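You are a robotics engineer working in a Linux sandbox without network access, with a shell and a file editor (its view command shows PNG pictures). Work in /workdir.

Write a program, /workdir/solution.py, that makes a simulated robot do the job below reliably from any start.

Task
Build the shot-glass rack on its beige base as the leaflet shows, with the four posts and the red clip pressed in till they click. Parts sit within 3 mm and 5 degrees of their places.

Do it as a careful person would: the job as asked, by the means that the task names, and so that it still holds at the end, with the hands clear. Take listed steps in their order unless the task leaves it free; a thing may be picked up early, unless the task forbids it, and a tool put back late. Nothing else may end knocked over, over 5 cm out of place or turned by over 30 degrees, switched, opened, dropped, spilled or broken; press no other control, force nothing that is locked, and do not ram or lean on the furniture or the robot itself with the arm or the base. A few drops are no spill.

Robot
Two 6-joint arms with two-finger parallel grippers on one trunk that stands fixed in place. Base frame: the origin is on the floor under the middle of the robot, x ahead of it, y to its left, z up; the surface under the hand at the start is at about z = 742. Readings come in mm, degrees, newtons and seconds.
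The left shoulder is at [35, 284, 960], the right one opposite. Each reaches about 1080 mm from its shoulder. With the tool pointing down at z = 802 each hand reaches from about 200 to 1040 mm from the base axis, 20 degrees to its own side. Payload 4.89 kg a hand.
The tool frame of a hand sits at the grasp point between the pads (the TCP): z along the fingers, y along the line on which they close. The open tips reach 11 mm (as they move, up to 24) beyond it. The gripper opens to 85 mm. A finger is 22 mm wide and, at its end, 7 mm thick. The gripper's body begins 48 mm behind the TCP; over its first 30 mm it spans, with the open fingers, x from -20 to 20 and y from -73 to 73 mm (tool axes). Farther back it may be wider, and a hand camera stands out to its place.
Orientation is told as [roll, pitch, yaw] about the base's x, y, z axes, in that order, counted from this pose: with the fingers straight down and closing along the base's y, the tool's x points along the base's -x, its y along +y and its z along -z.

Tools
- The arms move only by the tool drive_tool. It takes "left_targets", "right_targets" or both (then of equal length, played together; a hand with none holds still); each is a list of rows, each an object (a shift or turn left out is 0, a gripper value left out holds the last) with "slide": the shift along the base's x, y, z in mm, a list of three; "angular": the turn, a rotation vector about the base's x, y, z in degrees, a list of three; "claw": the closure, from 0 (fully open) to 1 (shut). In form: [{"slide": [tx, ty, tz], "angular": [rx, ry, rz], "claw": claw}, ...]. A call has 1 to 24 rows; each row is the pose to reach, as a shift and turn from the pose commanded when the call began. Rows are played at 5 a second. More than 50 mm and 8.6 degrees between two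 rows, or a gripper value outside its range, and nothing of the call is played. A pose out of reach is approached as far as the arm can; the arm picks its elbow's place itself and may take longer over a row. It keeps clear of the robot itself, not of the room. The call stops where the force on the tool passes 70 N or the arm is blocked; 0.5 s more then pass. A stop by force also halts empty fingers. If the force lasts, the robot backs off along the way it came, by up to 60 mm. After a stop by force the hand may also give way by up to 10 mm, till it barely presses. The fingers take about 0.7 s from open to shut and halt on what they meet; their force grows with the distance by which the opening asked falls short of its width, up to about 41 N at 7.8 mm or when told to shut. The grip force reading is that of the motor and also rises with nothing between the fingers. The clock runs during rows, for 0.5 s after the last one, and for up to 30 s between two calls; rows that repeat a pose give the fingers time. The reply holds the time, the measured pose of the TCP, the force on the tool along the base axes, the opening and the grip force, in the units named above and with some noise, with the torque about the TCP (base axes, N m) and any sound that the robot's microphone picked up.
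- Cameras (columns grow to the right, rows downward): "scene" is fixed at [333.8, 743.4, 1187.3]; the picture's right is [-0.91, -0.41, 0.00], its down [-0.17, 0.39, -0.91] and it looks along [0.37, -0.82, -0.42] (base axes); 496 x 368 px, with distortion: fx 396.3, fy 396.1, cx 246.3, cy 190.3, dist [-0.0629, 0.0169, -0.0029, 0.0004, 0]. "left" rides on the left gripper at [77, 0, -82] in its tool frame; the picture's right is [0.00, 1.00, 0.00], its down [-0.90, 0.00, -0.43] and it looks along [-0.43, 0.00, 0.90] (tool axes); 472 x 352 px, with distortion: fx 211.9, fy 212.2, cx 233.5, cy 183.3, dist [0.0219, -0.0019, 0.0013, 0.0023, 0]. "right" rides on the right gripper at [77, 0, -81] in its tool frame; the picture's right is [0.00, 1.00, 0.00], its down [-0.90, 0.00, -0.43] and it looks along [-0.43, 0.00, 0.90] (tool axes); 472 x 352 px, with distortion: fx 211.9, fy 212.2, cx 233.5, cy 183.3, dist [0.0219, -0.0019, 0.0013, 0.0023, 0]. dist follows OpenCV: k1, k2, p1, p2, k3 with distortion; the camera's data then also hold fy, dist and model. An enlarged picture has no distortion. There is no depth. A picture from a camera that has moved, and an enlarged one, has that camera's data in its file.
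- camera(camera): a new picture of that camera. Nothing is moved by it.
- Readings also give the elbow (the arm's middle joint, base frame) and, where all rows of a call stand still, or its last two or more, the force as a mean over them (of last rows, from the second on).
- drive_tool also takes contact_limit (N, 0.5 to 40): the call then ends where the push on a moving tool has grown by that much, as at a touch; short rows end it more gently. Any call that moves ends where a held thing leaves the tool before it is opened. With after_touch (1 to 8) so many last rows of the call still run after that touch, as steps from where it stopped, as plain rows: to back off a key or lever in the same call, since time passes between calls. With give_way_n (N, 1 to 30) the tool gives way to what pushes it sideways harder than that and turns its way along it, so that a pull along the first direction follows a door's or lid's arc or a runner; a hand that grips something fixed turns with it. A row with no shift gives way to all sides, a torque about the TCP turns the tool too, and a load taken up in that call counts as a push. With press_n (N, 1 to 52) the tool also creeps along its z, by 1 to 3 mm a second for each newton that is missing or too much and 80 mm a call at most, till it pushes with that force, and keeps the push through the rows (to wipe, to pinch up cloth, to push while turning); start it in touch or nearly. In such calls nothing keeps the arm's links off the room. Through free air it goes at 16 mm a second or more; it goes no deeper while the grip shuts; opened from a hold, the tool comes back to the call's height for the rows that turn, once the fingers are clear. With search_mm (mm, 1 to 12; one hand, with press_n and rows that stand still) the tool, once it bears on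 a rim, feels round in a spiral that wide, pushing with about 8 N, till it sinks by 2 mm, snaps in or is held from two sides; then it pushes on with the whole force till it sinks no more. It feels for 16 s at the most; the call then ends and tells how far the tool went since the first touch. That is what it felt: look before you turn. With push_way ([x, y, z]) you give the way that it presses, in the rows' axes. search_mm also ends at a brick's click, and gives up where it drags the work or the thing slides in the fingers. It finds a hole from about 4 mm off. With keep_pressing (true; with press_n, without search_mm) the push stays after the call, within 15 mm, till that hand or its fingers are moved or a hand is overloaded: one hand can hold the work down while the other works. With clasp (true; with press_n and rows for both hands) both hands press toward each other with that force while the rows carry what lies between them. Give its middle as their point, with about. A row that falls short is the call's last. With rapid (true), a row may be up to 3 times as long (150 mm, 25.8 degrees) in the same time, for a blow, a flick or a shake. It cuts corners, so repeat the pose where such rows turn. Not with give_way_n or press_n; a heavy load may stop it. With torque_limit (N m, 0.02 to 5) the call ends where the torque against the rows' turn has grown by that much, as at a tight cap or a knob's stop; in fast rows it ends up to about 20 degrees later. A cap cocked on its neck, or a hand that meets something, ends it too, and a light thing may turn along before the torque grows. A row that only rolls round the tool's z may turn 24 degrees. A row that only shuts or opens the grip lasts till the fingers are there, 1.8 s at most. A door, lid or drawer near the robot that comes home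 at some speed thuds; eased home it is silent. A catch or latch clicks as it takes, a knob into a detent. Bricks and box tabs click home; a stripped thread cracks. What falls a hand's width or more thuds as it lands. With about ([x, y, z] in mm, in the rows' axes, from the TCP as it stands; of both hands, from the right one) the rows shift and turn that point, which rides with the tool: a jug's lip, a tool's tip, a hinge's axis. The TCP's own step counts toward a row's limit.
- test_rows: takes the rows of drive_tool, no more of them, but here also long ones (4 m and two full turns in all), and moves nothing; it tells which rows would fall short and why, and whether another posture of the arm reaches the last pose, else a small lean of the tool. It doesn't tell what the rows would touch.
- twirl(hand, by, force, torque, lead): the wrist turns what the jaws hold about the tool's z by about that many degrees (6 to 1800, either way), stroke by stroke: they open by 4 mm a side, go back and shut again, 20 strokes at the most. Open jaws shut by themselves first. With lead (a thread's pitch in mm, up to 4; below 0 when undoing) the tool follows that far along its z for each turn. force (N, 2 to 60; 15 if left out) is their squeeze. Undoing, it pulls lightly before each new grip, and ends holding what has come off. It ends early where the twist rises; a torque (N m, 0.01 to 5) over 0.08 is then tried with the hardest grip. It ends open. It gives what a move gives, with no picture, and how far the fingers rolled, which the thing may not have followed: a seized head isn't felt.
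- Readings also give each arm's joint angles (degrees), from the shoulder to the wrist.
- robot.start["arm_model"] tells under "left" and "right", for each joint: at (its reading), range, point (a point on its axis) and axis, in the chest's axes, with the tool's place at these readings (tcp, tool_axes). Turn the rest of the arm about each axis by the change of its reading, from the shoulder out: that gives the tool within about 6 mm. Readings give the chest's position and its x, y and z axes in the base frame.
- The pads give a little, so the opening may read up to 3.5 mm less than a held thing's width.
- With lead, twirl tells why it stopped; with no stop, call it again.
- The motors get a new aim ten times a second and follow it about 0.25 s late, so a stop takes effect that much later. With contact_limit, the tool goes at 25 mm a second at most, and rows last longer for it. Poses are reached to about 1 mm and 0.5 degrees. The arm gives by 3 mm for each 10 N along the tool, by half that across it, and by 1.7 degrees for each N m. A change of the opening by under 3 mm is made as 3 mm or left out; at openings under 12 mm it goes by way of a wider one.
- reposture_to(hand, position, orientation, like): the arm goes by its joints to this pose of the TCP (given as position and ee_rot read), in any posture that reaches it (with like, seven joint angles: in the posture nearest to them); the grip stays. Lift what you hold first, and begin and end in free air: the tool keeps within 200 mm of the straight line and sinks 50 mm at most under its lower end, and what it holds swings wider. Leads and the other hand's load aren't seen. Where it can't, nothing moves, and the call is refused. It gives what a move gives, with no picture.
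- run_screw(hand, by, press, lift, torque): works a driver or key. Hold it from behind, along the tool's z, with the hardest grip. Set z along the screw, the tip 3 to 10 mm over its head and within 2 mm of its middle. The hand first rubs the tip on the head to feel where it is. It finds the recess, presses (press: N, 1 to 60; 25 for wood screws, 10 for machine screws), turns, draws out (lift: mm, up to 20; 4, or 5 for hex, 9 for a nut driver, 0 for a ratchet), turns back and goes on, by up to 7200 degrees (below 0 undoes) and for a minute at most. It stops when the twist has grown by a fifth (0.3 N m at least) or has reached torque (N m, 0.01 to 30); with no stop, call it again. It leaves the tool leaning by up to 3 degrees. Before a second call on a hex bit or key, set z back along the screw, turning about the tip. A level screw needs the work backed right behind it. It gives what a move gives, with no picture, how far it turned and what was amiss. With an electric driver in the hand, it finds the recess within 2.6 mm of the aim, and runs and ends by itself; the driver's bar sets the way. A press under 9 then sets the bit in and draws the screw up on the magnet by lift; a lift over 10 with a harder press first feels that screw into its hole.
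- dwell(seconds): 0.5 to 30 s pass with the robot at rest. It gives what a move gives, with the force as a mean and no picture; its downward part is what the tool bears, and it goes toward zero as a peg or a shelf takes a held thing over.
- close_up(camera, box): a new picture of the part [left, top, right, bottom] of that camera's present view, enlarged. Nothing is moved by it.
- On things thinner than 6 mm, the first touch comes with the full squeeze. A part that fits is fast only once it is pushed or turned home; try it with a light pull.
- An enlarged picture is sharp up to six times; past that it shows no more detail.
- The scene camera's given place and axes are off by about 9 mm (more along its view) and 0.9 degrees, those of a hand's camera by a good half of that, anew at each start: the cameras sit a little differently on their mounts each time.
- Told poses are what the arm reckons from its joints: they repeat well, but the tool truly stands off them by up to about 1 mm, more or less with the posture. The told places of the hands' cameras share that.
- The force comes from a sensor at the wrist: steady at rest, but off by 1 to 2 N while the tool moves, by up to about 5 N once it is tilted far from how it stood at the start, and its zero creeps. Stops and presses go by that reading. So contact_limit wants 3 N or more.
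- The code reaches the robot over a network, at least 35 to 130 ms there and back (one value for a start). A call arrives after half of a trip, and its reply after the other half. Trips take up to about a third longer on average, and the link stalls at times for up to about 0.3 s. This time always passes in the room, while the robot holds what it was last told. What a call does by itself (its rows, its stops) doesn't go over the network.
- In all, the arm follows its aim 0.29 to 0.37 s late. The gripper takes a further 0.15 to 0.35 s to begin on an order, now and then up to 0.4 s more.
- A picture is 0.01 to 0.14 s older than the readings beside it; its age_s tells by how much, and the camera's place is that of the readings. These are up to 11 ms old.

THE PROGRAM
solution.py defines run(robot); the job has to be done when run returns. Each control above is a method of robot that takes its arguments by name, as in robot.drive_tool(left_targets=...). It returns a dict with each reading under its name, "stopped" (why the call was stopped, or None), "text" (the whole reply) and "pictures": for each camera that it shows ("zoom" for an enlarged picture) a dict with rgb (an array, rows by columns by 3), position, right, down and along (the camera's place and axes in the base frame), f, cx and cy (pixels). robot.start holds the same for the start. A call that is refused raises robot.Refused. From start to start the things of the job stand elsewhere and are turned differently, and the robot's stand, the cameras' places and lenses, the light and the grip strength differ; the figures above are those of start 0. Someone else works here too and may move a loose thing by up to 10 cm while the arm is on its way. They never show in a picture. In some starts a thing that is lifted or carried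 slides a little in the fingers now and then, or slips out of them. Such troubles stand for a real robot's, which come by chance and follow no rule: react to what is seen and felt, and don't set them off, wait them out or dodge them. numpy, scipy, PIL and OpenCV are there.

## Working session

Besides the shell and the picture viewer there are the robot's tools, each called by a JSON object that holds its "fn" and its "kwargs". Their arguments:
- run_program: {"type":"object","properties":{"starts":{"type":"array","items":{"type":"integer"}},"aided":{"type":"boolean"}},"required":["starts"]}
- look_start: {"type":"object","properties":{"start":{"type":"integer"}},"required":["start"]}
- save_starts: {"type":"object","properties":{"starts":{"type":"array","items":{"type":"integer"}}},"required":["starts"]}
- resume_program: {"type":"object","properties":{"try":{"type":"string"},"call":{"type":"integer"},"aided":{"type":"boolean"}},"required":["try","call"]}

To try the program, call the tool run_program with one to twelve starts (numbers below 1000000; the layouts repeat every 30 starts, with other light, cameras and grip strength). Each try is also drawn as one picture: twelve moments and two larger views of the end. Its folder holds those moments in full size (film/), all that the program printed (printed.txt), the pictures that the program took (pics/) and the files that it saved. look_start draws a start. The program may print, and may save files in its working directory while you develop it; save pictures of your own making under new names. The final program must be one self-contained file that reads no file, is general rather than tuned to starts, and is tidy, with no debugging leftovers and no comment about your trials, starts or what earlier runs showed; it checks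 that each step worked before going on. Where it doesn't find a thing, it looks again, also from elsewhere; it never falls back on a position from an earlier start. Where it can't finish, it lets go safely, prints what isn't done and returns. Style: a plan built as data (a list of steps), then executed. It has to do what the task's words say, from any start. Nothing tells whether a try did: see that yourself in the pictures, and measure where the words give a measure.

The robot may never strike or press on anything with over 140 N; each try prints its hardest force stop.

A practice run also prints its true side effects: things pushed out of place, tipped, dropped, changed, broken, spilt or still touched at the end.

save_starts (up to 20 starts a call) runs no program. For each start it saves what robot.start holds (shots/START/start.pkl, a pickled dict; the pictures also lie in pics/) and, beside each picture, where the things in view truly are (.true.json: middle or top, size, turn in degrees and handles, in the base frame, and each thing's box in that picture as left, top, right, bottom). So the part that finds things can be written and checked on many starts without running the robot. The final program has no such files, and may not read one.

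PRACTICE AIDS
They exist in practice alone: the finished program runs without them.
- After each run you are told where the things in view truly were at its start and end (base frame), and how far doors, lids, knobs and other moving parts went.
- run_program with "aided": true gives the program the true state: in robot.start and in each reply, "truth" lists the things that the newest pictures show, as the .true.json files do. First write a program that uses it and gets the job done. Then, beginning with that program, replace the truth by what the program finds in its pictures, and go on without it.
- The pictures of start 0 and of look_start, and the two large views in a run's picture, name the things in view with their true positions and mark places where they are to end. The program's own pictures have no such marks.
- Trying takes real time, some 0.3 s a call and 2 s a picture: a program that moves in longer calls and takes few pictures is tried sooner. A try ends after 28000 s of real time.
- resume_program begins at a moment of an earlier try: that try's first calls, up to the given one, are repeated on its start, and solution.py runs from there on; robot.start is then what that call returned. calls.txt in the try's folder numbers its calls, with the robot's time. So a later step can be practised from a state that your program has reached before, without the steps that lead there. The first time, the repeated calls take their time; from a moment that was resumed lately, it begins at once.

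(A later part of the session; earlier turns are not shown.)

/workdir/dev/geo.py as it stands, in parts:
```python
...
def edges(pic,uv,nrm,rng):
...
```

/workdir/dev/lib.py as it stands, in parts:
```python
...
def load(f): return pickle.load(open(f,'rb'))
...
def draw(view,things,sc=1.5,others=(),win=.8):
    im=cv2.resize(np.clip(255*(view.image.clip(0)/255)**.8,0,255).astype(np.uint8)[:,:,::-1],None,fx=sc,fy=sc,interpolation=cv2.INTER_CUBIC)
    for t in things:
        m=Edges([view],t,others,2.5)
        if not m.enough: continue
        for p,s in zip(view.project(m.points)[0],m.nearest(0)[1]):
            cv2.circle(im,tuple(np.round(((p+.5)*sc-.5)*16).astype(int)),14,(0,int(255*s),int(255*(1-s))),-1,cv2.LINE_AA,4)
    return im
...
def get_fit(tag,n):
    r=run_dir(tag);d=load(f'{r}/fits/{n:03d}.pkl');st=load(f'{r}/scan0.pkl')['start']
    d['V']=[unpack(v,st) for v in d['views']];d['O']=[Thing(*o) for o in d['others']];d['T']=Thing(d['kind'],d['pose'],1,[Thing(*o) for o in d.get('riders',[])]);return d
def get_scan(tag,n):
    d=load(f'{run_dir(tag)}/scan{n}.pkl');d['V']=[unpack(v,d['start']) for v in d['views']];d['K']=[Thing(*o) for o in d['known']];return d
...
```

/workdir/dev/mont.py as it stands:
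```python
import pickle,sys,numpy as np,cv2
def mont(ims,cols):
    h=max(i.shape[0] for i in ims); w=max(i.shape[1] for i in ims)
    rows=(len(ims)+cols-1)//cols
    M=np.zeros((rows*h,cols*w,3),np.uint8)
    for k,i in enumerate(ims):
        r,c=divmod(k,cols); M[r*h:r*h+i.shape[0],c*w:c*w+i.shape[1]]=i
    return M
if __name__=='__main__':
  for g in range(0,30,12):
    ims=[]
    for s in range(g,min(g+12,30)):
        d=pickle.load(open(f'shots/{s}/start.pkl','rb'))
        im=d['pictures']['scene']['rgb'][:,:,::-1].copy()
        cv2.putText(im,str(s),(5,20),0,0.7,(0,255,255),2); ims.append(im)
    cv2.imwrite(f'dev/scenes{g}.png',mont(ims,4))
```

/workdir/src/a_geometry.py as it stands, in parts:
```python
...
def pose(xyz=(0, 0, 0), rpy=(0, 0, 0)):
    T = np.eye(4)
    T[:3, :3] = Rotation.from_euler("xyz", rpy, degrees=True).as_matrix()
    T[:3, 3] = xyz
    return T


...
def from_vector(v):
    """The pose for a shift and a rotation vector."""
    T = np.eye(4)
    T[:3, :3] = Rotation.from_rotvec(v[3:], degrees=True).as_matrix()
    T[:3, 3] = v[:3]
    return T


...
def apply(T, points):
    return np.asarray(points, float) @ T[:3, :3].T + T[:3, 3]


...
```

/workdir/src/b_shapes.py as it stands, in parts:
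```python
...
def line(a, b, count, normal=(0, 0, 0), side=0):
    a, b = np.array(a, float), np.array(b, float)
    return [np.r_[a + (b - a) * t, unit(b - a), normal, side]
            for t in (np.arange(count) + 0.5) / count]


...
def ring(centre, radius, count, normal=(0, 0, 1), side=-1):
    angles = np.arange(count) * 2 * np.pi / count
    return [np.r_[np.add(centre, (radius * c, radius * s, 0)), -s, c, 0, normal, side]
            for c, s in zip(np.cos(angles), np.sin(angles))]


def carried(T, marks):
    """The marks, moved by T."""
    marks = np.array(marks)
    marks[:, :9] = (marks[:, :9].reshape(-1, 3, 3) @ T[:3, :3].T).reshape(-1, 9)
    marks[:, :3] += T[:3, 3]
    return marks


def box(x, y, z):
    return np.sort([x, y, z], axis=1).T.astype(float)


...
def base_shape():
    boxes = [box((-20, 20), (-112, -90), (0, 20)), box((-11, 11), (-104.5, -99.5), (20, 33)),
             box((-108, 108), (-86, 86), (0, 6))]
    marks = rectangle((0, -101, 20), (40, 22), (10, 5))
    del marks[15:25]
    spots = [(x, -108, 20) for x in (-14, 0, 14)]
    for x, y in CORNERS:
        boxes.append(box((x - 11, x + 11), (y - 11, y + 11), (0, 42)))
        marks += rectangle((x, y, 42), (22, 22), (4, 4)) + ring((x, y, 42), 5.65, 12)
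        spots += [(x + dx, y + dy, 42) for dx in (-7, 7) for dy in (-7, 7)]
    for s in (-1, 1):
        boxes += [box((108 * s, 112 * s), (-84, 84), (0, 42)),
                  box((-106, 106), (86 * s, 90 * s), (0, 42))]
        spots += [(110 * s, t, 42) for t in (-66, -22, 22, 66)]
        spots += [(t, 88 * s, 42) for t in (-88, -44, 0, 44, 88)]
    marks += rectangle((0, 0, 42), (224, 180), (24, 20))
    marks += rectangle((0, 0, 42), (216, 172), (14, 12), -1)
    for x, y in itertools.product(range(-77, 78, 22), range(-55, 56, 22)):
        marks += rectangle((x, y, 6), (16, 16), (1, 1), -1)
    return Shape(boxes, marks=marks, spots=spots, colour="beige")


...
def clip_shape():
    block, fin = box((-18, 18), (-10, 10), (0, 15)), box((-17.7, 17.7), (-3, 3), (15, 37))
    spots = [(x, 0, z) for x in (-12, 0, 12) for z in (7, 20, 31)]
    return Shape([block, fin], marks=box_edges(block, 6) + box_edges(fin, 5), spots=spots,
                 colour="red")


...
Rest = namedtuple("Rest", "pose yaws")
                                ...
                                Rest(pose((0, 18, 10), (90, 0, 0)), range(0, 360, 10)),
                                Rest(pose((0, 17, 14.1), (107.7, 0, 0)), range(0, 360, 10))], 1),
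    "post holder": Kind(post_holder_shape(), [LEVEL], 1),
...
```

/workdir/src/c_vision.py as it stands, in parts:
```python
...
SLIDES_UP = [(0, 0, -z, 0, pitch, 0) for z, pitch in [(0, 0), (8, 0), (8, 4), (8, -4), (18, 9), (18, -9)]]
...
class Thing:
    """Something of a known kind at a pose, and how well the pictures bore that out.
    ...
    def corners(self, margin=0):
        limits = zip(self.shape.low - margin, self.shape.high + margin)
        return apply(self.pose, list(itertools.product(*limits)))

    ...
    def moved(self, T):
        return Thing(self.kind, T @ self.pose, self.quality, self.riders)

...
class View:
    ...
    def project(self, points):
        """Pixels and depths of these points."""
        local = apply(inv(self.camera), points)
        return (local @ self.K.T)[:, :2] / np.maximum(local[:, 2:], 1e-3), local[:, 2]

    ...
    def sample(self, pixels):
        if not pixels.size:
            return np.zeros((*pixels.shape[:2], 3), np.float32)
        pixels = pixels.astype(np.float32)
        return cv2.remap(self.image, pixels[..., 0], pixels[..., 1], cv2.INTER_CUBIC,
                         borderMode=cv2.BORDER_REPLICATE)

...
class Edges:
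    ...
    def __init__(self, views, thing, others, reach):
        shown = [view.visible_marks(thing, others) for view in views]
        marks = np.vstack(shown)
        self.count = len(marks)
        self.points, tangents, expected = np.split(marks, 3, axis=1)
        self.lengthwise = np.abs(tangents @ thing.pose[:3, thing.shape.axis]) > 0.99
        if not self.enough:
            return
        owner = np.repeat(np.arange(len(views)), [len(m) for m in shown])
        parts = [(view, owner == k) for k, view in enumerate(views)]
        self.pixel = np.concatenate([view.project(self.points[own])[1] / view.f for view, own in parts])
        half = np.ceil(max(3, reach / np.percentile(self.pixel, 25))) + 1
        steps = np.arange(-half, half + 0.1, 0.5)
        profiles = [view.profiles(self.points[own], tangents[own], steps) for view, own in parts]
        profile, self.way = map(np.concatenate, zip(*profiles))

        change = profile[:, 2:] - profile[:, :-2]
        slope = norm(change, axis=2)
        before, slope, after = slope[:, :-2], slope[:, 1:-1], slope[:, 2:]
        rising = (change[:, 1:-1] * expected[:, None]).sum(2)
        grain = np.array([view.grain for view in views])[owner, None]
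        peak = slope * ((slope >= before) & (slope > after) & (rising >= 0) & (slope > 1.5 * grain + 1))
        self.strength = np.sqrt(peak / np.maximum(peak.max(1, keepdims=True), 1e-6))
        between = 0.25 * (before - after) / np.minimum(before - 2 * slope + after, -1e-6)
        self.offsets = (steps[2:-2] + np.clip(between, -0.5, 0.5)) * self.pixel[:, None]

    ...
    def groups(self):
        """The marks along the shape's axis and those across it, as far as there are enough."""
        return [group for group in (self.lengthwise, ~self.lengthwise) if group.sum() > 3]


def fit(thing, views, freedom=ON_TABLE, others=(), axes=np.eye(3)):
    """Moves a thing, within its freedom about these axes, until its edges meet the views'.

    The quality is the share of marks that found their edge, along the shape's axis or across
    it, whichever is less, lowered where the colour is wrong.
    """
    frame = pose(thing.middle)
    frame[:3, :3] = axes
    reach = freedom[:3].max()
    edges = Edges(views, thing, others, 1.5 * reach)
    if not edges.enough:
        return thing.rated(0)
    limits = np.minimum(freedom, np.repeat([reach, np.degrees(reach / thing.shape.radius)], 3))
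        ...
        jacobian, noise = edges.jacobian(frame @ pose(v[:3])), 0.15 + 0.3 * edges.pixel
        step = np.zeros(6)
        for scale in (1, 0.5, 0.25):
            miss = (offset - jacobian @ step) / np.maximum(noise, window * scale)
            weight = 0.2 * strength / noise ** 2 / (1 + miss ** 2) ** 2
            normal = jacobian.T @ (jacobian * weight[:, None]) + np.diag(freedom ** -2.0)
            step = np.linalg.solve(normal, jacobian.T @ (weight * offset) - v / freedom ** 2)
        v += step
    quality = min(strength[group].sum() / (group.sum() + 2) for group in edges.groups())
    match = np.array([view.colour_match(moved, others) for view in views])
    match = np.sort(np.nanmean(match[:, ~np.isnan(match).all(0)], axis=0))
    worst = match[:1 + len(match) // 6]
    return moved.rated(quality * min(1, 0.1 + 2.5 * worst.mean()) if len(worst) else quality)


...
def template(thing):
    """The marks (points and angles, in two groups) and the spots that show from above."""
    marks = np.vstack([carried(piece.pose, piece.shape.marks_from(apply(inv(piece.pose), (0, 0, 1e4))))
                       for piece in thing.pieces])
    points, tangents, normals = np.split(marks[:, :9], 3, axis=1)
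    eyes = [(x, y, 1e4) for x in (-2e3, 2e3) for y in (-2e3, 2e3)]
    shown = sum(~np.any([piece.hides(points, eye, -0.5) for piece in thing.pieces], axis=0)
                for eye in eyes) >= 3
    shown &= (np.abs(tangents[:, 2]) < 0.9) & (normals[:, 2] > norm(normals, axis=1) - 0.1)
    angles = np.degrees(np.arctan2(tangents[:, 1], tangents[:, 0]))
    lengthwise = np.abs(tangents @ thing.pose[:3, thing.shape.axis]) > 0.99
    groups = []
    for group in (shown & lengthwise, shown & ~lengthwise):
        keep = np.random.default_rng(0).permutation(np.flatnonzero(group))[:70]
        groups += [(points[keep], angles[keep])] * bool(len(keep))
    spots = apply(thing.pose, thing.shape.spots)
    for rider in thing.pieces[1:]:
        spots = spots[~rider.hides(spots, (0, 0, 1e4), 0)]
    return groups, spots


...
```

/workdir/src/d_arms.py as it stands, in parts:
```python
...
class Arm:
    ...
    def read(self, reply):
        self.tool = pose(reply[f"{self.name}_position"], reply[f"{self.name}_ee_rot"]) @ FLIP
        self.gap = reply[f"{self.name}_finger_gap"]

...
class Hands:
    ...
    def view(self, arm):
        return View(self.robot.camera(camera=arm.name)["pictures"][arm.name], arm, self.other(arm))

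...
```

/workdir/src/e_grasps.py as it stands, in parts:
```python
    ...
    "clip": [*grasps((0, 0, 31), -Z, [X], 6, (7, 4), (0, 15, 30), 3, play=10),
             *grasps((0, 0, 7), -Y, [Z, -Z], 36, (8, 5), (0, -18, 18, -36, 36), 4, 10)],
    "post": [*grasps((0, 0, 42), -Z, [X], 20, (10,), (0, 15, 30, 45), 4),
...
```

View /tmp/a.png

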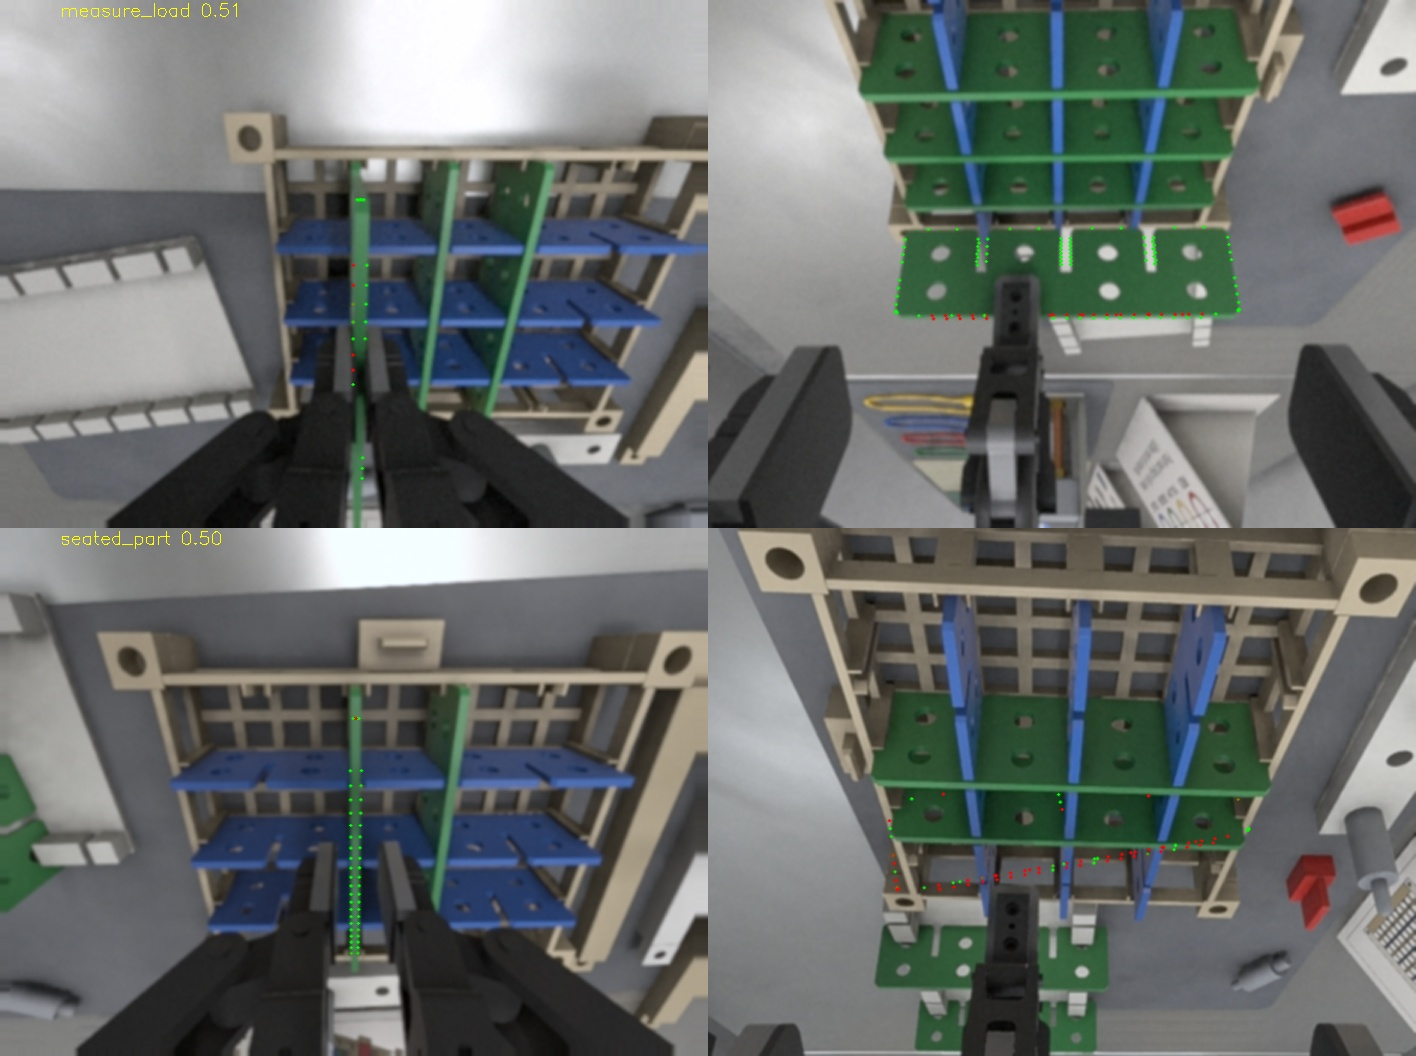

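```bash
cd /workdir && sed -n 86,91p runs/011_start5/log.txt | cut -c1-150; ls runs/011_start8/ runs/011_start8/film; grep -n -B3 -A8 "left the tool" runs/011_start8/log.txt | cut -c1-260; python3 - <<'E'
exec(open('dev/lib.py').read())
d=get_scan('011_start8',1)
for t in d['truth']:
    if 'div' in t['name'] or 'holder' in t['name']: print(t)
ims=[]
for v in d['V']:
    p,z=v.project(np.array([[518,-125,778.]]))
    if (p[0]>60).all() and (p[0]<np.array(v.size)-60).all():
        s=v.f/z[0]; r=int(130*s); M=np.array([[250/r,0,250-p[0,0]*250/r],[0,250/r,250-p[0,1]*250/r]])
        ims.append(cv2.warpAffine(np.clip(255*(v.image.clip(0)/255)**.8,0,255).astype(np.uint8)[:,:,::-1],M,(500,500),flags=cv2.INTER_CUBIC))
cv2.imwrite('/tmp/a.png',mont(ims[:6],3))
E
```

```text
  275 #168   fit042 seated_part short divider q 0.44 [-0.6  0.3 -8.5  0.1 -8.5 -0.2]
  275 #168 seated 0.44 21.14 [ 4.3  0.3  8.8 -0.1 -8.5  0.2]
  275 #168 pick short divider 
  286 #174   fit043 pick short divider q 0.71 [-3.2 -0.2  0.   0.  -0.  -0. ]
  291 #176     R {'contact_limit': 5}  gap 20.00 F [-0.2, -0.1, 0.4] z 801.70 
  292 #177     R {} 1.00 gap 4.00 F [-0.4, -0.3, 0.5] z 801.70 
runs/011_start8/:
calls.txt
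film
film.png
fits
log.txt
pics
printed.txt
scan0.pkl
scan1.pkl
scan2.pkl
scan3.pkl
scan4.pkl
scan5.pkl
solution.py

runs/011_start8/film:
00_0s.png
01_17s.png
02_38s.png
03_79s.png
04_98s.png
05_116s.png
06_130s.png
07_156s.png
08_208s.png
09_260s.png
10_349s.png
11_409s.png
36-  144 #89   fit018 pick long divider q 0.71 [-0.4 -0.3  0.   0.   0.   0.1]
37-  148 #91     R {'contact_limit': 5}  gap 19.80 F [0.0, 0.3, 0.1] z 801.70 
38-  150 #92     R {} 1.00 gap 3.80 F [0.1, -0.4, 0.3] z 801.60 
39:  151 #93     R {}  gap 0.00 F [-0.3, -0.5, 0.0] z 871.80 stopped in row 3 (right hand): the held thing left the tool; the commanded pose is now the measured one
40-  151 #93 TROUBLE the long divider slipped out of the jaws
41-  151 #93 recover
42-  158 #97 survey
43-  169 #117 base [574.6  78.5 740.9] 0.58 ccli 53 (823 -199); dhol 30 (525 -245); llea 33 (892 71); ldiv 31 (517 -142); lrai 61 (672 366); lrai 58 (562 250); ppos 79 (743 201); ppos 71 (743 151); ppos 65 (734 -78); ppos 57 (753 254); phol 78 (742 126); psta 
44-  169 #117 pick long divider 
45-  201 #122   fit019 pick long divider q 0.11 [ 0.4  4.5 -0.  -0.  -0.   1. ]
46-  201 #122 TROUBLE the long divider is not where it was
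47-  201 #122 recover
{'name': 'long divider', 'centre': [518.0, -125.0, 778.0], 'size': [215.0, 4.0, 50.0], 'yaw': 4.0, 'tilt': 45, 'foot_top_z': [759.0, 797.0]}
{'name': 'long divider', 'centre': [619.0, 81.0, 773.0], 'size': [215.0, 4.0, 50.0], 'yaw': 93.0, 'tilt': 0, 'foot_top_z': [748.0, 798.0]}
{'name': 'long divider', 'centre': [575.0, 78.0, 773.0], 'size': [215.0, 4.0, 50.0], 'yaw': 93.0, 'tilt': 0, 'foot_top_z': [748.0, 798.0]}
{'name': 'short divider', 'centre': [521.0, -144.0, 772.0], 'size': [171.0, 4.0, 50.0], 'yaw': 4.0, 'tilt': 5, 'foot_top_z': [747.0, 797.0]}
{'name': 'short divider', 'centre': [525.0, -210.0, 771.0], 'size': [171.0, 4.0, 50.0], 'yaw': 4.0, 'tilt': 0, 'foot_top_z': [746.0, 796.0]}
{'name': 'short divider', 'centre': [527.0, -244.0, 771.0], 'size': [171.0, 4.0, 50.0], 'yaw': 4.0, 'tilt': 0, 'foot_top_z': [746.0, 796.0]}
{'name': 'short divider', 'centre': [532.0, -312.0, 771.0], 'size': [171.0, 4.0, 50.0], 'yaw': 4.0, 'tilt': 0, 'foot_top_z': [746.0, 796.0]}
```

View /tmp/a.png

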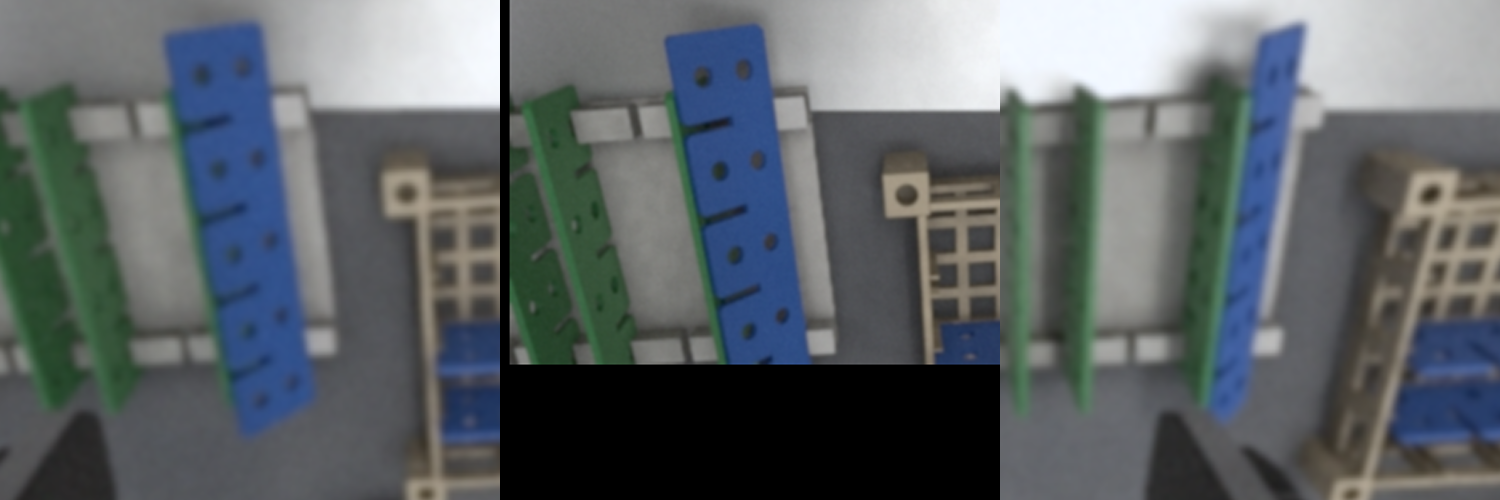

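```bash
cd /workdir && ls runs/011_start6/film; python3 - <<'E'
import cv2,numpy as np,glob
a=cv2.imread('runs/011_start6/fits/048.jpg')
f=sorted(glob.glob('runs/011_start6/film/*.png'))
b=[cv2.resize(cv2.imread(x),(708,528)) for x in (f[7],)]
cv2.imwrite('/tmp/a.png',np.hstack([a]+b))
E
grep -n "force stop\|moved\|someone" runs/011_start6/calls.txt | head -3
```

```text
00_0s.png
01_17s.png
02_37s.png
03_85s.png
04_104s.png
05_127s.png
06_153s.png
07_181s.png
08_237s.png
09_298s.png
10_353s.png
11_403s.png
```

View /tmp/a.png

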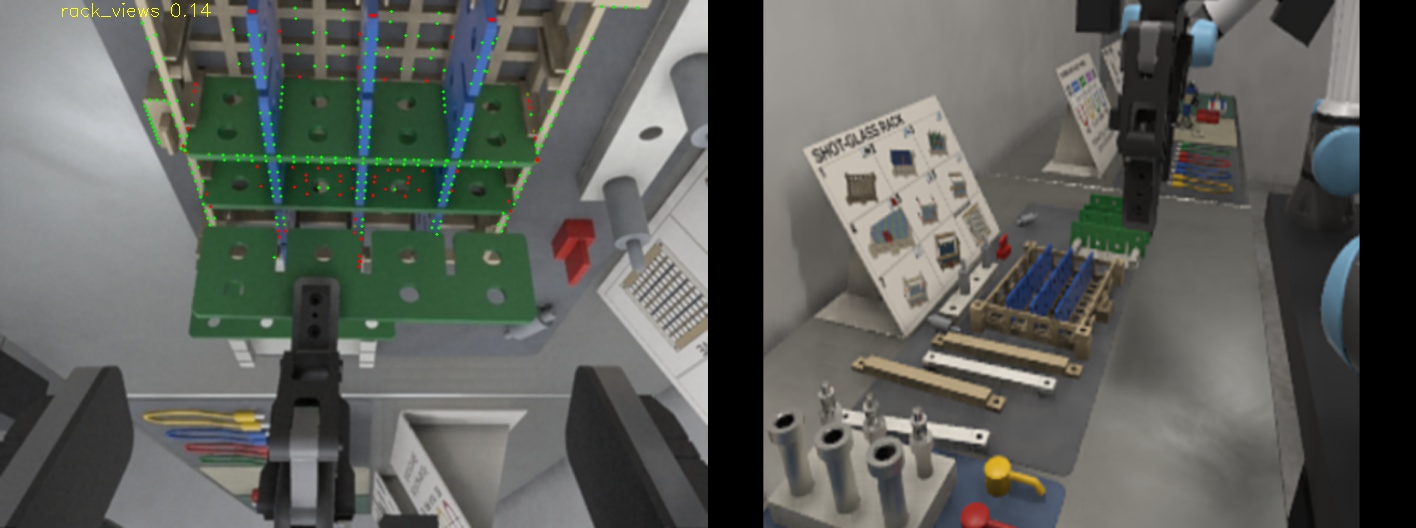

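```bash
cd /workdir && cat > dev/plane.py <<'E'
exec(open('/workdir/dev/lib.py').read())
def plane(view,T,o,u,v,ru,rv,s):
    a,b=np.meshgrid(np.arange(*ru,1/s),np.arange(*rv,1/s)[::-1])
    P=apply(T,np.array(o)+a.reshape(-1,1)*np.array(u)+b.reshape(-1,1)*np.array(v))
    im=view.sample(view.project(P)[0].reshape(*a.shape,2))
    im=np.clip(255*(im.clip(0)/255)**.7,0,255).astype(np.uint8)[:,:,::-1].copy()
    st=10 if s<8 else 5
    for x in range(int(np.ceil(ru[0]/st))*st,int(ru[1]),st):
        c=int((x-ru[0])*s);cv2.line(im,(c,0),(c,8),(0,255,255));cv2.putText(im,str(x),(c-8,20),0,.33,(0,255,255))
        for y in range(int(np.ceil(rv[0]/st))*st,int(rv[1]),st): cv2.circle(im,(c,int((rv[1]-y)*s)),1,(0,255,255),-1)
    for y in range(int(np.ceil(rv[0]/st))*st,int(rv[1]),st): cv2.putText(im,str(y),(0,int((rv[1]-y)*s)+3),0,.33,(0,255,255))
    return im
E
python3 - <<'E'
exec(open('dev/plane.py').read())
ims=[]
for tag,n in (('011_start7',4),('011_start6',42)):
    d=get_fit(tag,n);v=d['V'][1];T=d['out'];sy=np.sign(apply(inv(T),v.eye)[1])
    print(d['kind'],apply(inv(T),v.eye))
    ims.append(plane(v,T,(0,2*sy,0),(1,0,0),(0,0,1),(-115,115),(-5,57),6))
cv2.imwrite('/tmp/a.png',np.vstack(ims))
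E
grep -h "clip q" runs/01[01]_start*/log.txt | cut -c1-100 | head -40
```

```text
long divider [  -0.11 -284.23  183.18]
short divider [  16.46 -289.47  165.46]
  327 #197   fit050 look_at clip q 0.58 [ 0.1  0.9  0.  -0.  -0.  -0.5]
  343 #207   fit053 inspect clip q 0.70 [ 0.5 -0.3 -0.5 -0.   0.2  0.1]
  355 #214   fit056 inspect clip q 0.69 [-0.9  0.3  1.  -0.  -1.3 -0.4]
  434 #283   fit040 look_at clip q 0.56 [-0.2  0.4 -0.   0.  -0.   4.5]
  447 #290   fit041 check_load clip q 0.56 [-1.3  1.1  2.2 -0.  -3.3  0.1]
  474 #303   fit044 inspect clip q 0.58 [ 2.3  0.5 -1.2  0.1 -0.3  0.1]
  475 #306   fit047 inspect clip q 0.59 [-1.4  0.2 -0.2 -0.1  0.7  0.1]
  486 #313   fit050 inspect clip q 0.69 [-1.2 -0.7  0.8  0.2 -0.5  0.5]
  321 #198   fit050 look_at clip q 0.52 [-0.2  0.3  0.   0.   0.  -0.7]
  334 #205   fit051 check_load clip q 0.56 [-1.1  0.7 -0.2 -0.1  0.3  0.1]
  358 #218   fit054 inspect clip q 0.46 [-0.3  0.5  0.4 -0.1 -0.3  0.2]
  370 #225   fit057 inspect clip q 0.61 [-1.6  0.   0.6  0.2  0.6  0.2]
  326 #205   fit056 look_at clip q 0.63 [-0.4 -0.2  0.  -0.   0.  -0.3]
  342 #215   fit059 inspect clip q 0.57 [ 0.5 -0.  -1.2 -0.2  0.6  0.1]
  354 #222   fit062 inspect clip q 0.66 [-1.8 -0.6  1.   0.1 -0.8  0.4]
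  348 #220   fit060 pick clip q 0.50 [-0.4  0.1  0.   0.   0.  -0.9]
  365 #230   fit061 measure_load clip q 0.57 [-3.5  0.4  1.2 -0.3 -2.5  0.2]
  386 #241   fit064 measure_load clip q 0.60 [-0.2  0.3  2.8 -0.2 -1.1  0.4]
  394 #247   fit067 measure_load clip q 0.57 [ 0.1 -0.   1.2 -0.   1.8  0.1]
  401 #253   fit070 seated_part clip q 0.60 [ 0.6  0.4 -1.9  0.   0.6 -0.2]
  413 #261   fit073 seated_part clip q 0.66 [-0.3  0.3 -1.4  0.1 -1.9  0. ]
  336 #218   fit057 pick clip q 0.51 [ 1.6 -0.4  0.  -0.   0.   1.1]
  351 #228   fit058 measure_load clip q 0.56 [ 0.2  0.4 -0.3  0.   0.3 -0.1]
  370 #239   fit061 measure_load clip q 0.56 [ 0.9 -0.   0.3  0.1  0.2  0. ]
  375 #245   fit064 seated_part clip q 0.67 [-0.6  0.4 -1.6  0.2 -0.1 -0. ]
  384 #252   fit067 seated_part clip q 0.66 [-0.7 -0.1 -4.3  0.  -0.5  0.1]
  392 #257   fit068 pick clip q 0.42 [-1.2  0.2 -0.  -0.   0.   0.1]
  438 #285   fit069 pick clip q 0.21 [-0.4 -4.2 -0.   0.   0.  -9. ]
  487 #314   fit070 pick clip q 0.03 [-4.1  2.7  0.  -0.  -0.   1.4]
  538 #344   fit071 pick clip q 0.14 [-3.7 -1.5 -0.  -0.  -0.  -5.2]
  587 #374   fit072 pick clip q 0.22 [ 6.2 -2.3  0.   0.   0.   9.7]
  322 #199   fit053 pick clip q 0.49 [-0.9  2.1  0.   0.   0.  -0.5]
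  338 #209   fit054 measure_load clip q 0.66 [ 0.4  0.1  0.2  0.3  0.5 -0. ]
  359 #220   fit057 measure_load clip q 0.71 [-0.7  0.3  1.1  0.   0.8 -0. ]
  366 #226   fit060 seated_part clip q 0.68 [ 0.   0.3 -1.9 -0.1 -0.9 -0. ]
  378 #234   fit063 seated_part clip q 0.76 [ 0.4  0.2 -0.9 -0.1 -2.2  0.1]
  336 #202   fit053 pick clip q 0.51 [ 0.3 -0.5  0.  -0.   0.   1. ]
  354 #212   fit054 measure_load clip q 0.72 [ 0.2  0.4  0.8 -0.2 -0.6  0. ]
  376 #223   fit057 measure_load clip q 0.65 [-0.1  0.3 -0.4  0.   0.6 -0.1]
  382 #229   fit060 seated_part clip q 0.75 [ 0.4  0.  -2.1 -0.  -1.8  0. ]
```

View /tmp/a.png

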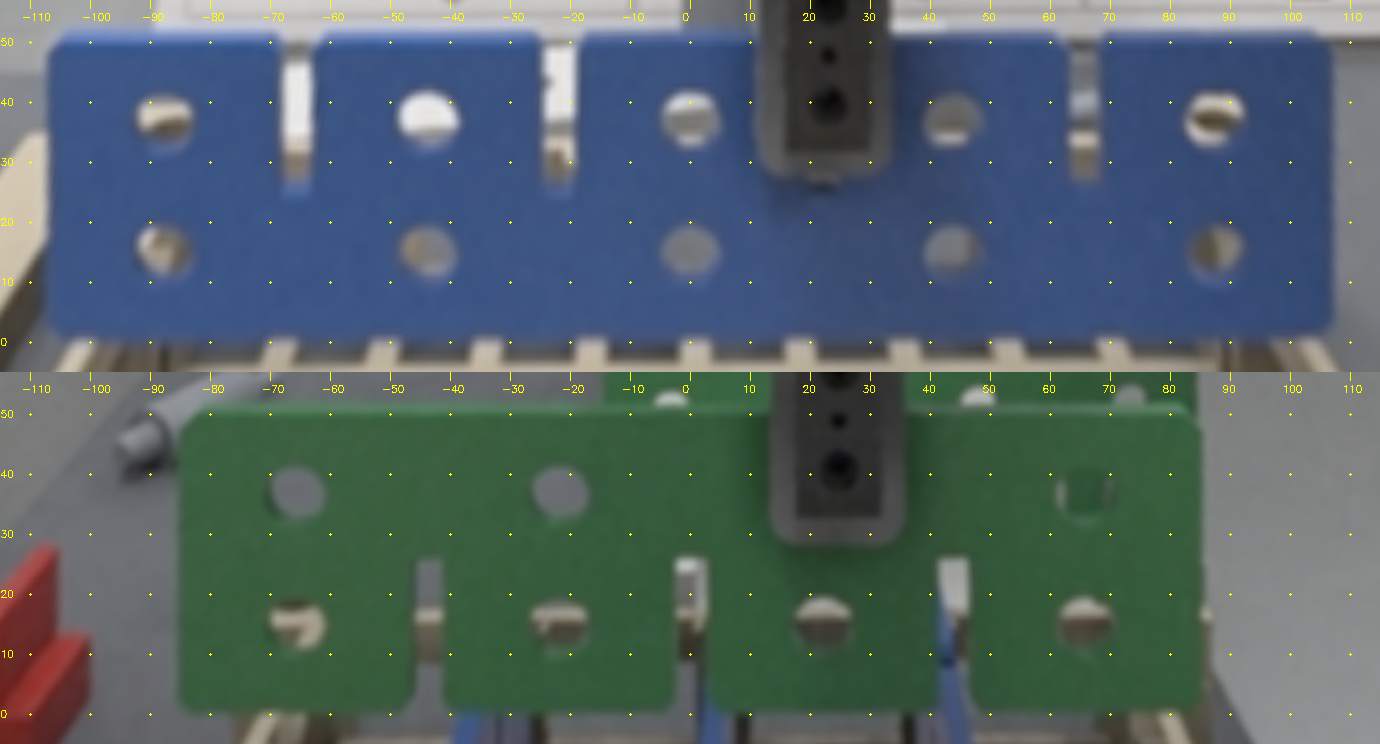

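```bash
cd /workdir && python3 - <<'E'
exec(open('dev/plane.py').read())
ims=[]
for tag,n in (('011_start4',67),('011_start2',73),('011_start7',63),('011_start4',58)):
    d=get_fit(tag,n);T=d['pose'] if n!=58 else d['out']
    v=d['V'][1];e=apply(inv(T),v.eye);sy=np.sign(e[1]);print(e,apply(inv(T),d['V'][0].eye))
    ims.append(plane(v,T,(0,10*sy,0),(1,0,0),(0,0,1),(-25,25),(-8,42),9))
    ims.append(plane(v,T,(0,3*sy,0),(1,0,0),(0,0,1),(-25,25),(-8,42),9))
    ims.append(plane(d['V'][0],T,(0,0,15),(1,0,0),(0,1,0),(-25,25),(-25,25),9))
cv2.imwrite('/tmp/a.png',mont(ims[:9],3))
E
```

```text
[ -13.93 -283.49  222.65] [ 80.05  -6.8  187.49]
[ 36.17 280.78 219.72] [ 74.71   3.37 167.76]
[ -5.91 270.17 212.02] [ 76.49   2.62 173.61]
[-79.76   7.21 248.56] [  2.91  96.09 -68.65]
```

View /tmp/a.png

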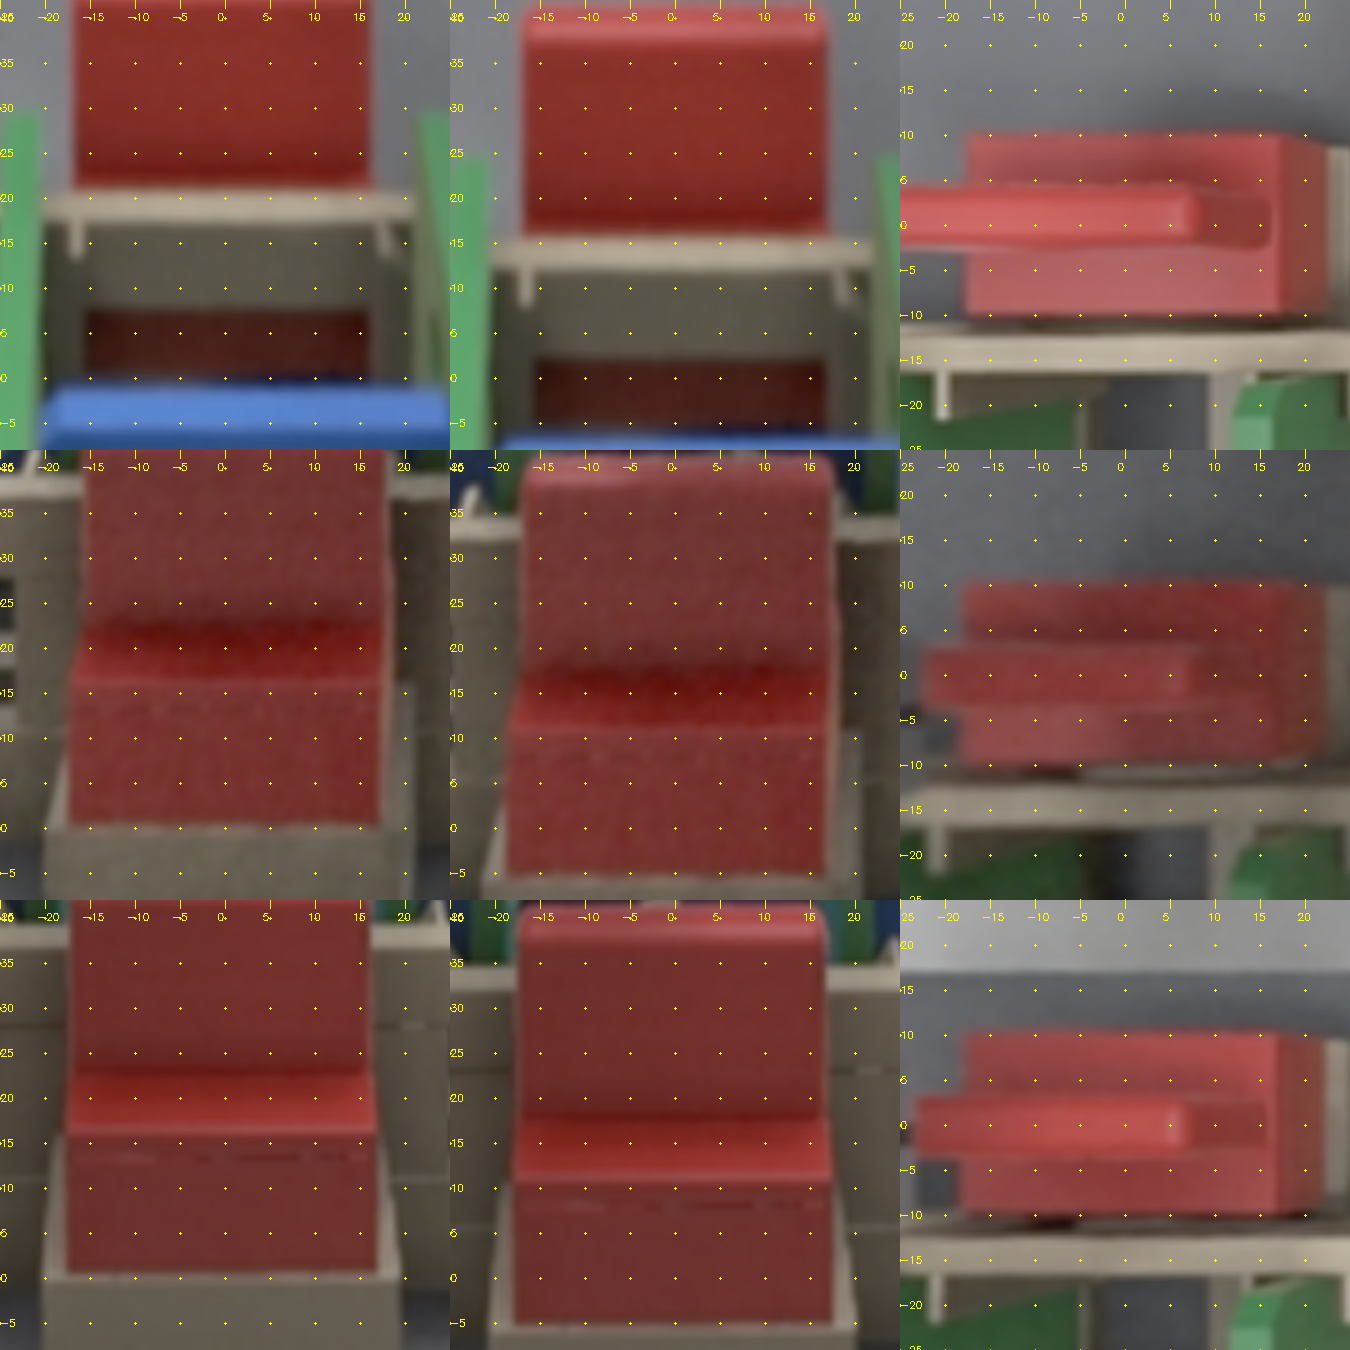

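```bash
cd /workdir && python3 - <<'E'
import re
p='src/b_shapes.py';s=open(p).read()
s=s.replace('''    for s in (-1, 1):
        marks += line((end * s, -1.2, 47), (end * s, 1.2, 47), 5, (0, 0, 1), s)
    spots''','''    for s in (-1, 1):
        for z, facing in ((47, -s), (3, s)):
            marks += line((end * s, -1.2, z), (end * s, 1.2, z), 5, (facing, 0, 0.3), s)
        for x, z in itertools.product(np.arange(notches[0] - 22, end, 44), (14, 36)):
            hole = np.array(ring((0, 0, 0), 5, 8))
            hole[:, 6:8] = hole[:, :2] / 3
            marks.extend(carried(pose((x, 2 * s, z), (-90 * s, 0, 0)), hole))
    spots''')
s=s.replace("box((-18, 18), (-10, 10), (0, 15)), box((-17.7, 17.7), (-3, 3), (15, 37))","box((-17.4, 17.4), (-10, 10), (0, 16)), box((-16.6, 16.6), (-3, 3), (16, 37.5))")
s=s.replace("Rest(pose((0, 17, 14.1), (107.7, 0, 0))","Rest(pose((0, 17, 14.4), (107.7, 0, 0))")
open(p,'w').write(s)
p='src/e_grasps.py';s=open(p).read()
s=s.replace("[Z, -Z], 36, (8, 5)","[Z, -Z], 35, (8, 5)")
open(p,'w').write(s)
p='src/c_vision.py';s=open(p).read()
s=s.replace('''    shown &= (np.abs(tangents[:, 2]) < 0.9) & (normals[:, 2] > norm(normals, axis=1) - 0.1)
''','''    shown &= (np.abs(tangents[:, 2]) < 0.9) & (normals[:, 2] >= 0.28 * norm(normals, axis=1))
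''')
s=s.replace("        owner = np.repeat(np.arange(len(views)), [len(m) for m in shown])\n        parts = [(view, owner == k) for k, view in enumerate(views)]",
"        owner = np.repeat(np.arange(len(views)), [len(m) for m in shown])\n        self.by_view = [owner == k for k in range(len(views))]\n        parts = list(zip(views, self.by_view))")
s=s.replace('''    quality = min(strength[group].sum() / (group.sum() + 2) for group in edges.groups())
''','''    groups = edges.groups() + [group for group in edges.by_view if group.sum() > 15]
    quality = min(strength[group].sum() / (group.sum() + 2) for group in groups)
''')
s=s.replace('''    The quality is the share of marks that found their edge, along the shape's axis or across
    it, whichever is less, lowered where the colour is wrong.''','''    The quality is the share of marks that found their edge (along the shape's axis, across it
    or in one view, whichever is least), lowered where the colour is wrong.''')
open(p,'w').write(s)
E
cat > dev/t13.py <<'E'
exec(open('/workdir/dev/lib.py').read())
import collections
# re-run recorded fits
res=collections.defaultdict(list)
for r in sorted(glob.glob('/workdir/runs/%s_start*'%sys.argv[1])):
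    tag=r.split('/')[-1]
    for f in sorted(glob.glob(r+'/fits/*.pkl')):
        n=int(f[-7:-4]);d=load(f)
        if d['who'] not in sys.argv[2].split(',') or not any(k in d['kind'] for k in sys.argv[3].split(',')): continue
        d=get_fit(tag,n);T=d['T']
        t=fit(T,d['V'],d['freedom'],d['O'],d['axes'])
        m=norm(t.corners()-T.corners(),axis=1).max()
        txt='%s/%d %.2f(%.1f)'%(tag[9:],n,t.quality,m)
        if d['who']=='seated_part':
            alt=[fit(T.moved(pose(T.middle)@np.block([[d['axes'],np.zeros((3,1))],[np.zeros((1,3)),1]])@from_vector(np.array(s,float))@inv(pose(T.middle)@np.block([[d['axes'],np.zeros((3,1))],[np.zeros((1,3)),1]]))),d['V'],d['freedom'],d['O'],d['axes']) for s in SLIDES_UP[1:]]
            alt=[a.quality for a in alt if norm(a.corners()-T.corners(),axis=1).max()>4]
            txt+='~%.2f'%max(alt,default=0)
        res[d['who'],d['kind']].append((t.quality,txt))
for k,v in res.items():
    v.sort();print(k,len(v),'median %.2f'%v[len(v)//2][0],' '.join(x[1] for x in v[:int(sys.argv[4]) if len(sys.argv)>4 else 9]))
E
time python3 dev/t13.py 011 pick,measure_load,seated_part divider,clip,post,rail
```

```text
('pick', 'long divider') 29 median 0.88 8/21 0.01(2.2) 8/23 0.07(8.8) 8/19 0.09(7.0) 8/20 0.12(3.5) 8/22 0.40(5.3) 4/8 0.64(2.9) 4/15 0.69(0.8) 4/1 0.69(3.4) 7/1 0.77(0.2)
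('measure_load', 'long divider') 24 median 0.71 8/4 0.04(6.3) 5/11 0.58(0.9) 8/7 0.63(0.5) 7/4 0.63(1.6) 4/18 0.65(0.6) 4/11 0.65(2.8) 8/14 0.65(2.0) 9/11 0.67(1.5) 3/11 0.67(2.3)
('seated_part', 'long divider') 23 median 0.80 6/7 0.69(0.8)~0.41 4/21 0.70(0.6)~0.42 4/14 0.73(0.7)~0.22 2/14 0.74(0.4)~0.40 5/21 0.74(0.6)~0.48 5/14 0.75(0.5)~0.40 4/7 0.76(0.8)~0.44 7/7 0.76(0.7)~0.45 3/14 0.77(0.6)~0.38
('pick', 'short divider') 32 median 0.85 4/29 0.34(0.6) 3/23 0.44(0.4) 3/27 0.60(0.5) 4/36 0.64(0.8) 7/29 0.69(0.7) 7/43 0.70(1.2) 4/43 0.70(1.0) 6/23 0.73(4.6) 7/36 0.74(2.4)
('measure_load', 'short divider') 44 median 0.68 2/53 0.03(7.2) 5/49 0.40(0.6) 5/82 0.41(1.1) 5/52 0.42(0.3) 5/67 0.45(1.0) 5/79 0.46(0.6) 5/76 0.46(0.2) 5/61 0.48(1.0) 5/85 0.50(0.9)
('seated_part', 'short divider') 23 median 0.71 4/56 0.52(0.5)~0.03 4/42 0.58(0.5)~0.44 2/42 0.59(0.7)~0.27 4/28 0.63(0.4)~0.40 4/49 0.63(0.2)~0.25 7/35 0.64(0.5)~0.31 2/35 0.67(0.3)~0.28 5/42 0.69(0.6)~0.25 6/45 0.70(0.6)~0.25
('pick', 'clip') 9 median 0.63 4/70 0.05(6.0) 4/69 0.05(9.3) 4/71 0.09(3.4) 4/72 0.14(6.9) 9/53 0.63(1.3) 2/60 0.69(1.0) 4/68 0.74(1.0) 7/53 0.83(2.1) 4/57 0.86(2.8)
('measure_load', 'clip') 9 median 0.67 7/54 0.57(0.8) 2/61 0.57(2.3) 4/58 0.64(0.3) 9/54 0.64(1.1) 4/61 0.67(0.9) 9/57 0.68(1.0) 2/67 0.70(1.5) 7/57 0.72(1.2) 2/64 0.76(4.5)
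('seated_part', 'clip') 8 median 0.76 9/63 0.68(0.5)~0.29 7/63 0.72(0.5)~0.05 2/70 0.72(2.2)~0.40 9/60 0.73(1.6)~0.37 7/60 0.76(1.5)~0.25 4/64 0.77(1.5)~0.22 4/67 0.78(0.6)~0.02 2/73 0.79(1.1)~0.48
('pick', 'post') 12 median 0.80 2/107 0.45(1.8) 2/74 0.74(1.4) 7/96 0.76(0.3) 9/74 0.78(0.6) 9/85 0.79(0.2) 9/64 0.80(0.5) 9/99 0.80(0.6) 7/74 0.80(0.4) 7/64 0.81(1.0)
('measure_load', 'post') 23 median 0.68 9/86 0.38(1.4) 9/78 0.42(1.6) 7/86 0.48(1.6) 9/100 0.50(3.3) 9/75 0.50(2.0) 2/111 0.56(1.7) 2/108 0.64(2.5) 2/100 0.64(0.8) 2/89 0.66(2.8)
('seated_part', 'post') 24 median 0.81 9/73 0.65(0.6)~0.35 2/103 0.67(1.4)~0.38 7/106 0.70(0.4)~0.29 2/106 0.71(0.6)~0.31 9/81 0.72(1.9)~0.37 2/81 0.74(1.4)~0.26 2/117 0.75(0.6)~0.25 9/106 0.75(1.6)~0.32 9/70 0.76(1.7)~0.31
('pick', 'long rail') 6 median 0.81 9/110 0.78(0.5) 2/118 0.78(0.9) 2/125 0.79(0.8) 7/117 0.81(0.7) 9/117 0.84(0.9) 7/107 0.87(0.4)
('measure_load', 'long rail') 9 median 0.84 7/120 0.52(1.1) 7/113 0.77(0.3) 7/123 0.78(6.6) 2/121 0.82(1.2) 7/126 0.84(0.5) 7/110 0.84(9.2) 2/128 0.85(1.2) 9/113 0.85(0.8) 9/120 0.88(1.1)
('seated_part', 'long rail') 6 median 0.86 9/123 0.74(0.7)~0.34 2/131 0.78(0.9)~0.18 7/129 0.81(0.7)~0.28 7/116 0.86(0.4)~0.16 9/116 0.87(0.8)~0.31 2/124 0.90(0.5)~0.16
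('pick', 'short rail') 6 median 0.95 2/132 0.83(2.0) 2/139 0.88(2.0) 7/130 0.95(0.6) 7/137 0.95(0.7) 9/124 0.95(0.9) 9/131 0.95(0.4)
('measure_load', 'short rail') 6 median 0.91 2/135 0.83(1.3) 2/142 0.86(1.4) 9/134 0.88(1.3) 9/127 0.91(1.5) 7/140 0.92(0.6) 7/133 0.93(0.5)
('seated_part', 'short rail') 6 median 0.93 2/138 0.81(1.0)~0.39 2/145 0.90(0.6)~0.35 7/136 0.93(0.4)~0.32 9/137 0.93(0.7)~0.25 7/143 0.94(0.4)~0.37 9/130 0.95(1.0)~0.35
real	0m46.324s
user	0m43.511s
sys	0m2.097s
```

```bash
cd /workdir && cat > dev/sf.py <<'E'
exec(open('/workdir/dev/lib.py').read())
ims=[]
for a in sys.argv[1:]:
    tag,n=a.split('/');d=get_fit(tag,int(n));t=fit(d['T'],d['V'],d['freedom'],d['O'],d['axes'])
    if t.quality<.3 and d['who']!='pick': t=fit(Thing(d['kind'],d['out'],1,d['T'].riders),d['V'],d['freedom'],d['O'],d['axes'])
    for v in d['V']:
        im=cv2.resize(draw(v,[t],1.5,d['O']),(590,440));cv2.putText(im,'%s %.2f'%(a,t.quality),(4,14),0,.5,(0,255,255));ims.append(im)
cv2.imwrite('/tmp/a.png',mont(ims,3))
E
python3 dev/sf.py 011_start4/29 011_start3/23 011_start2/107 011_start5/49 011_start9/86 011_start8/4; grep -E "fit004|fit007" runs/011_start8/log.txt; grep -E "fit053|fit056" runs/011_start2/log.txt
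```

```text
   91 #52   fit004 measure_load long divider q 0.56 [0.1 1.  6.3 0.5 5.1 0. ]
   92 #55   fit007 measure_load long divider q 0.60 [-0.1 -0.1  0.   0.  -0.1  0.1]
  328 #205   fit053 measure_load short divider q 0.68 [-3.8  1.1 11.5  0.5 -3.5  0. ]
  330 #208   fit056 measure_load short divider q 0.71 [ 0.1 -0.4 -0.2  0.2  0.1  0.1]
```

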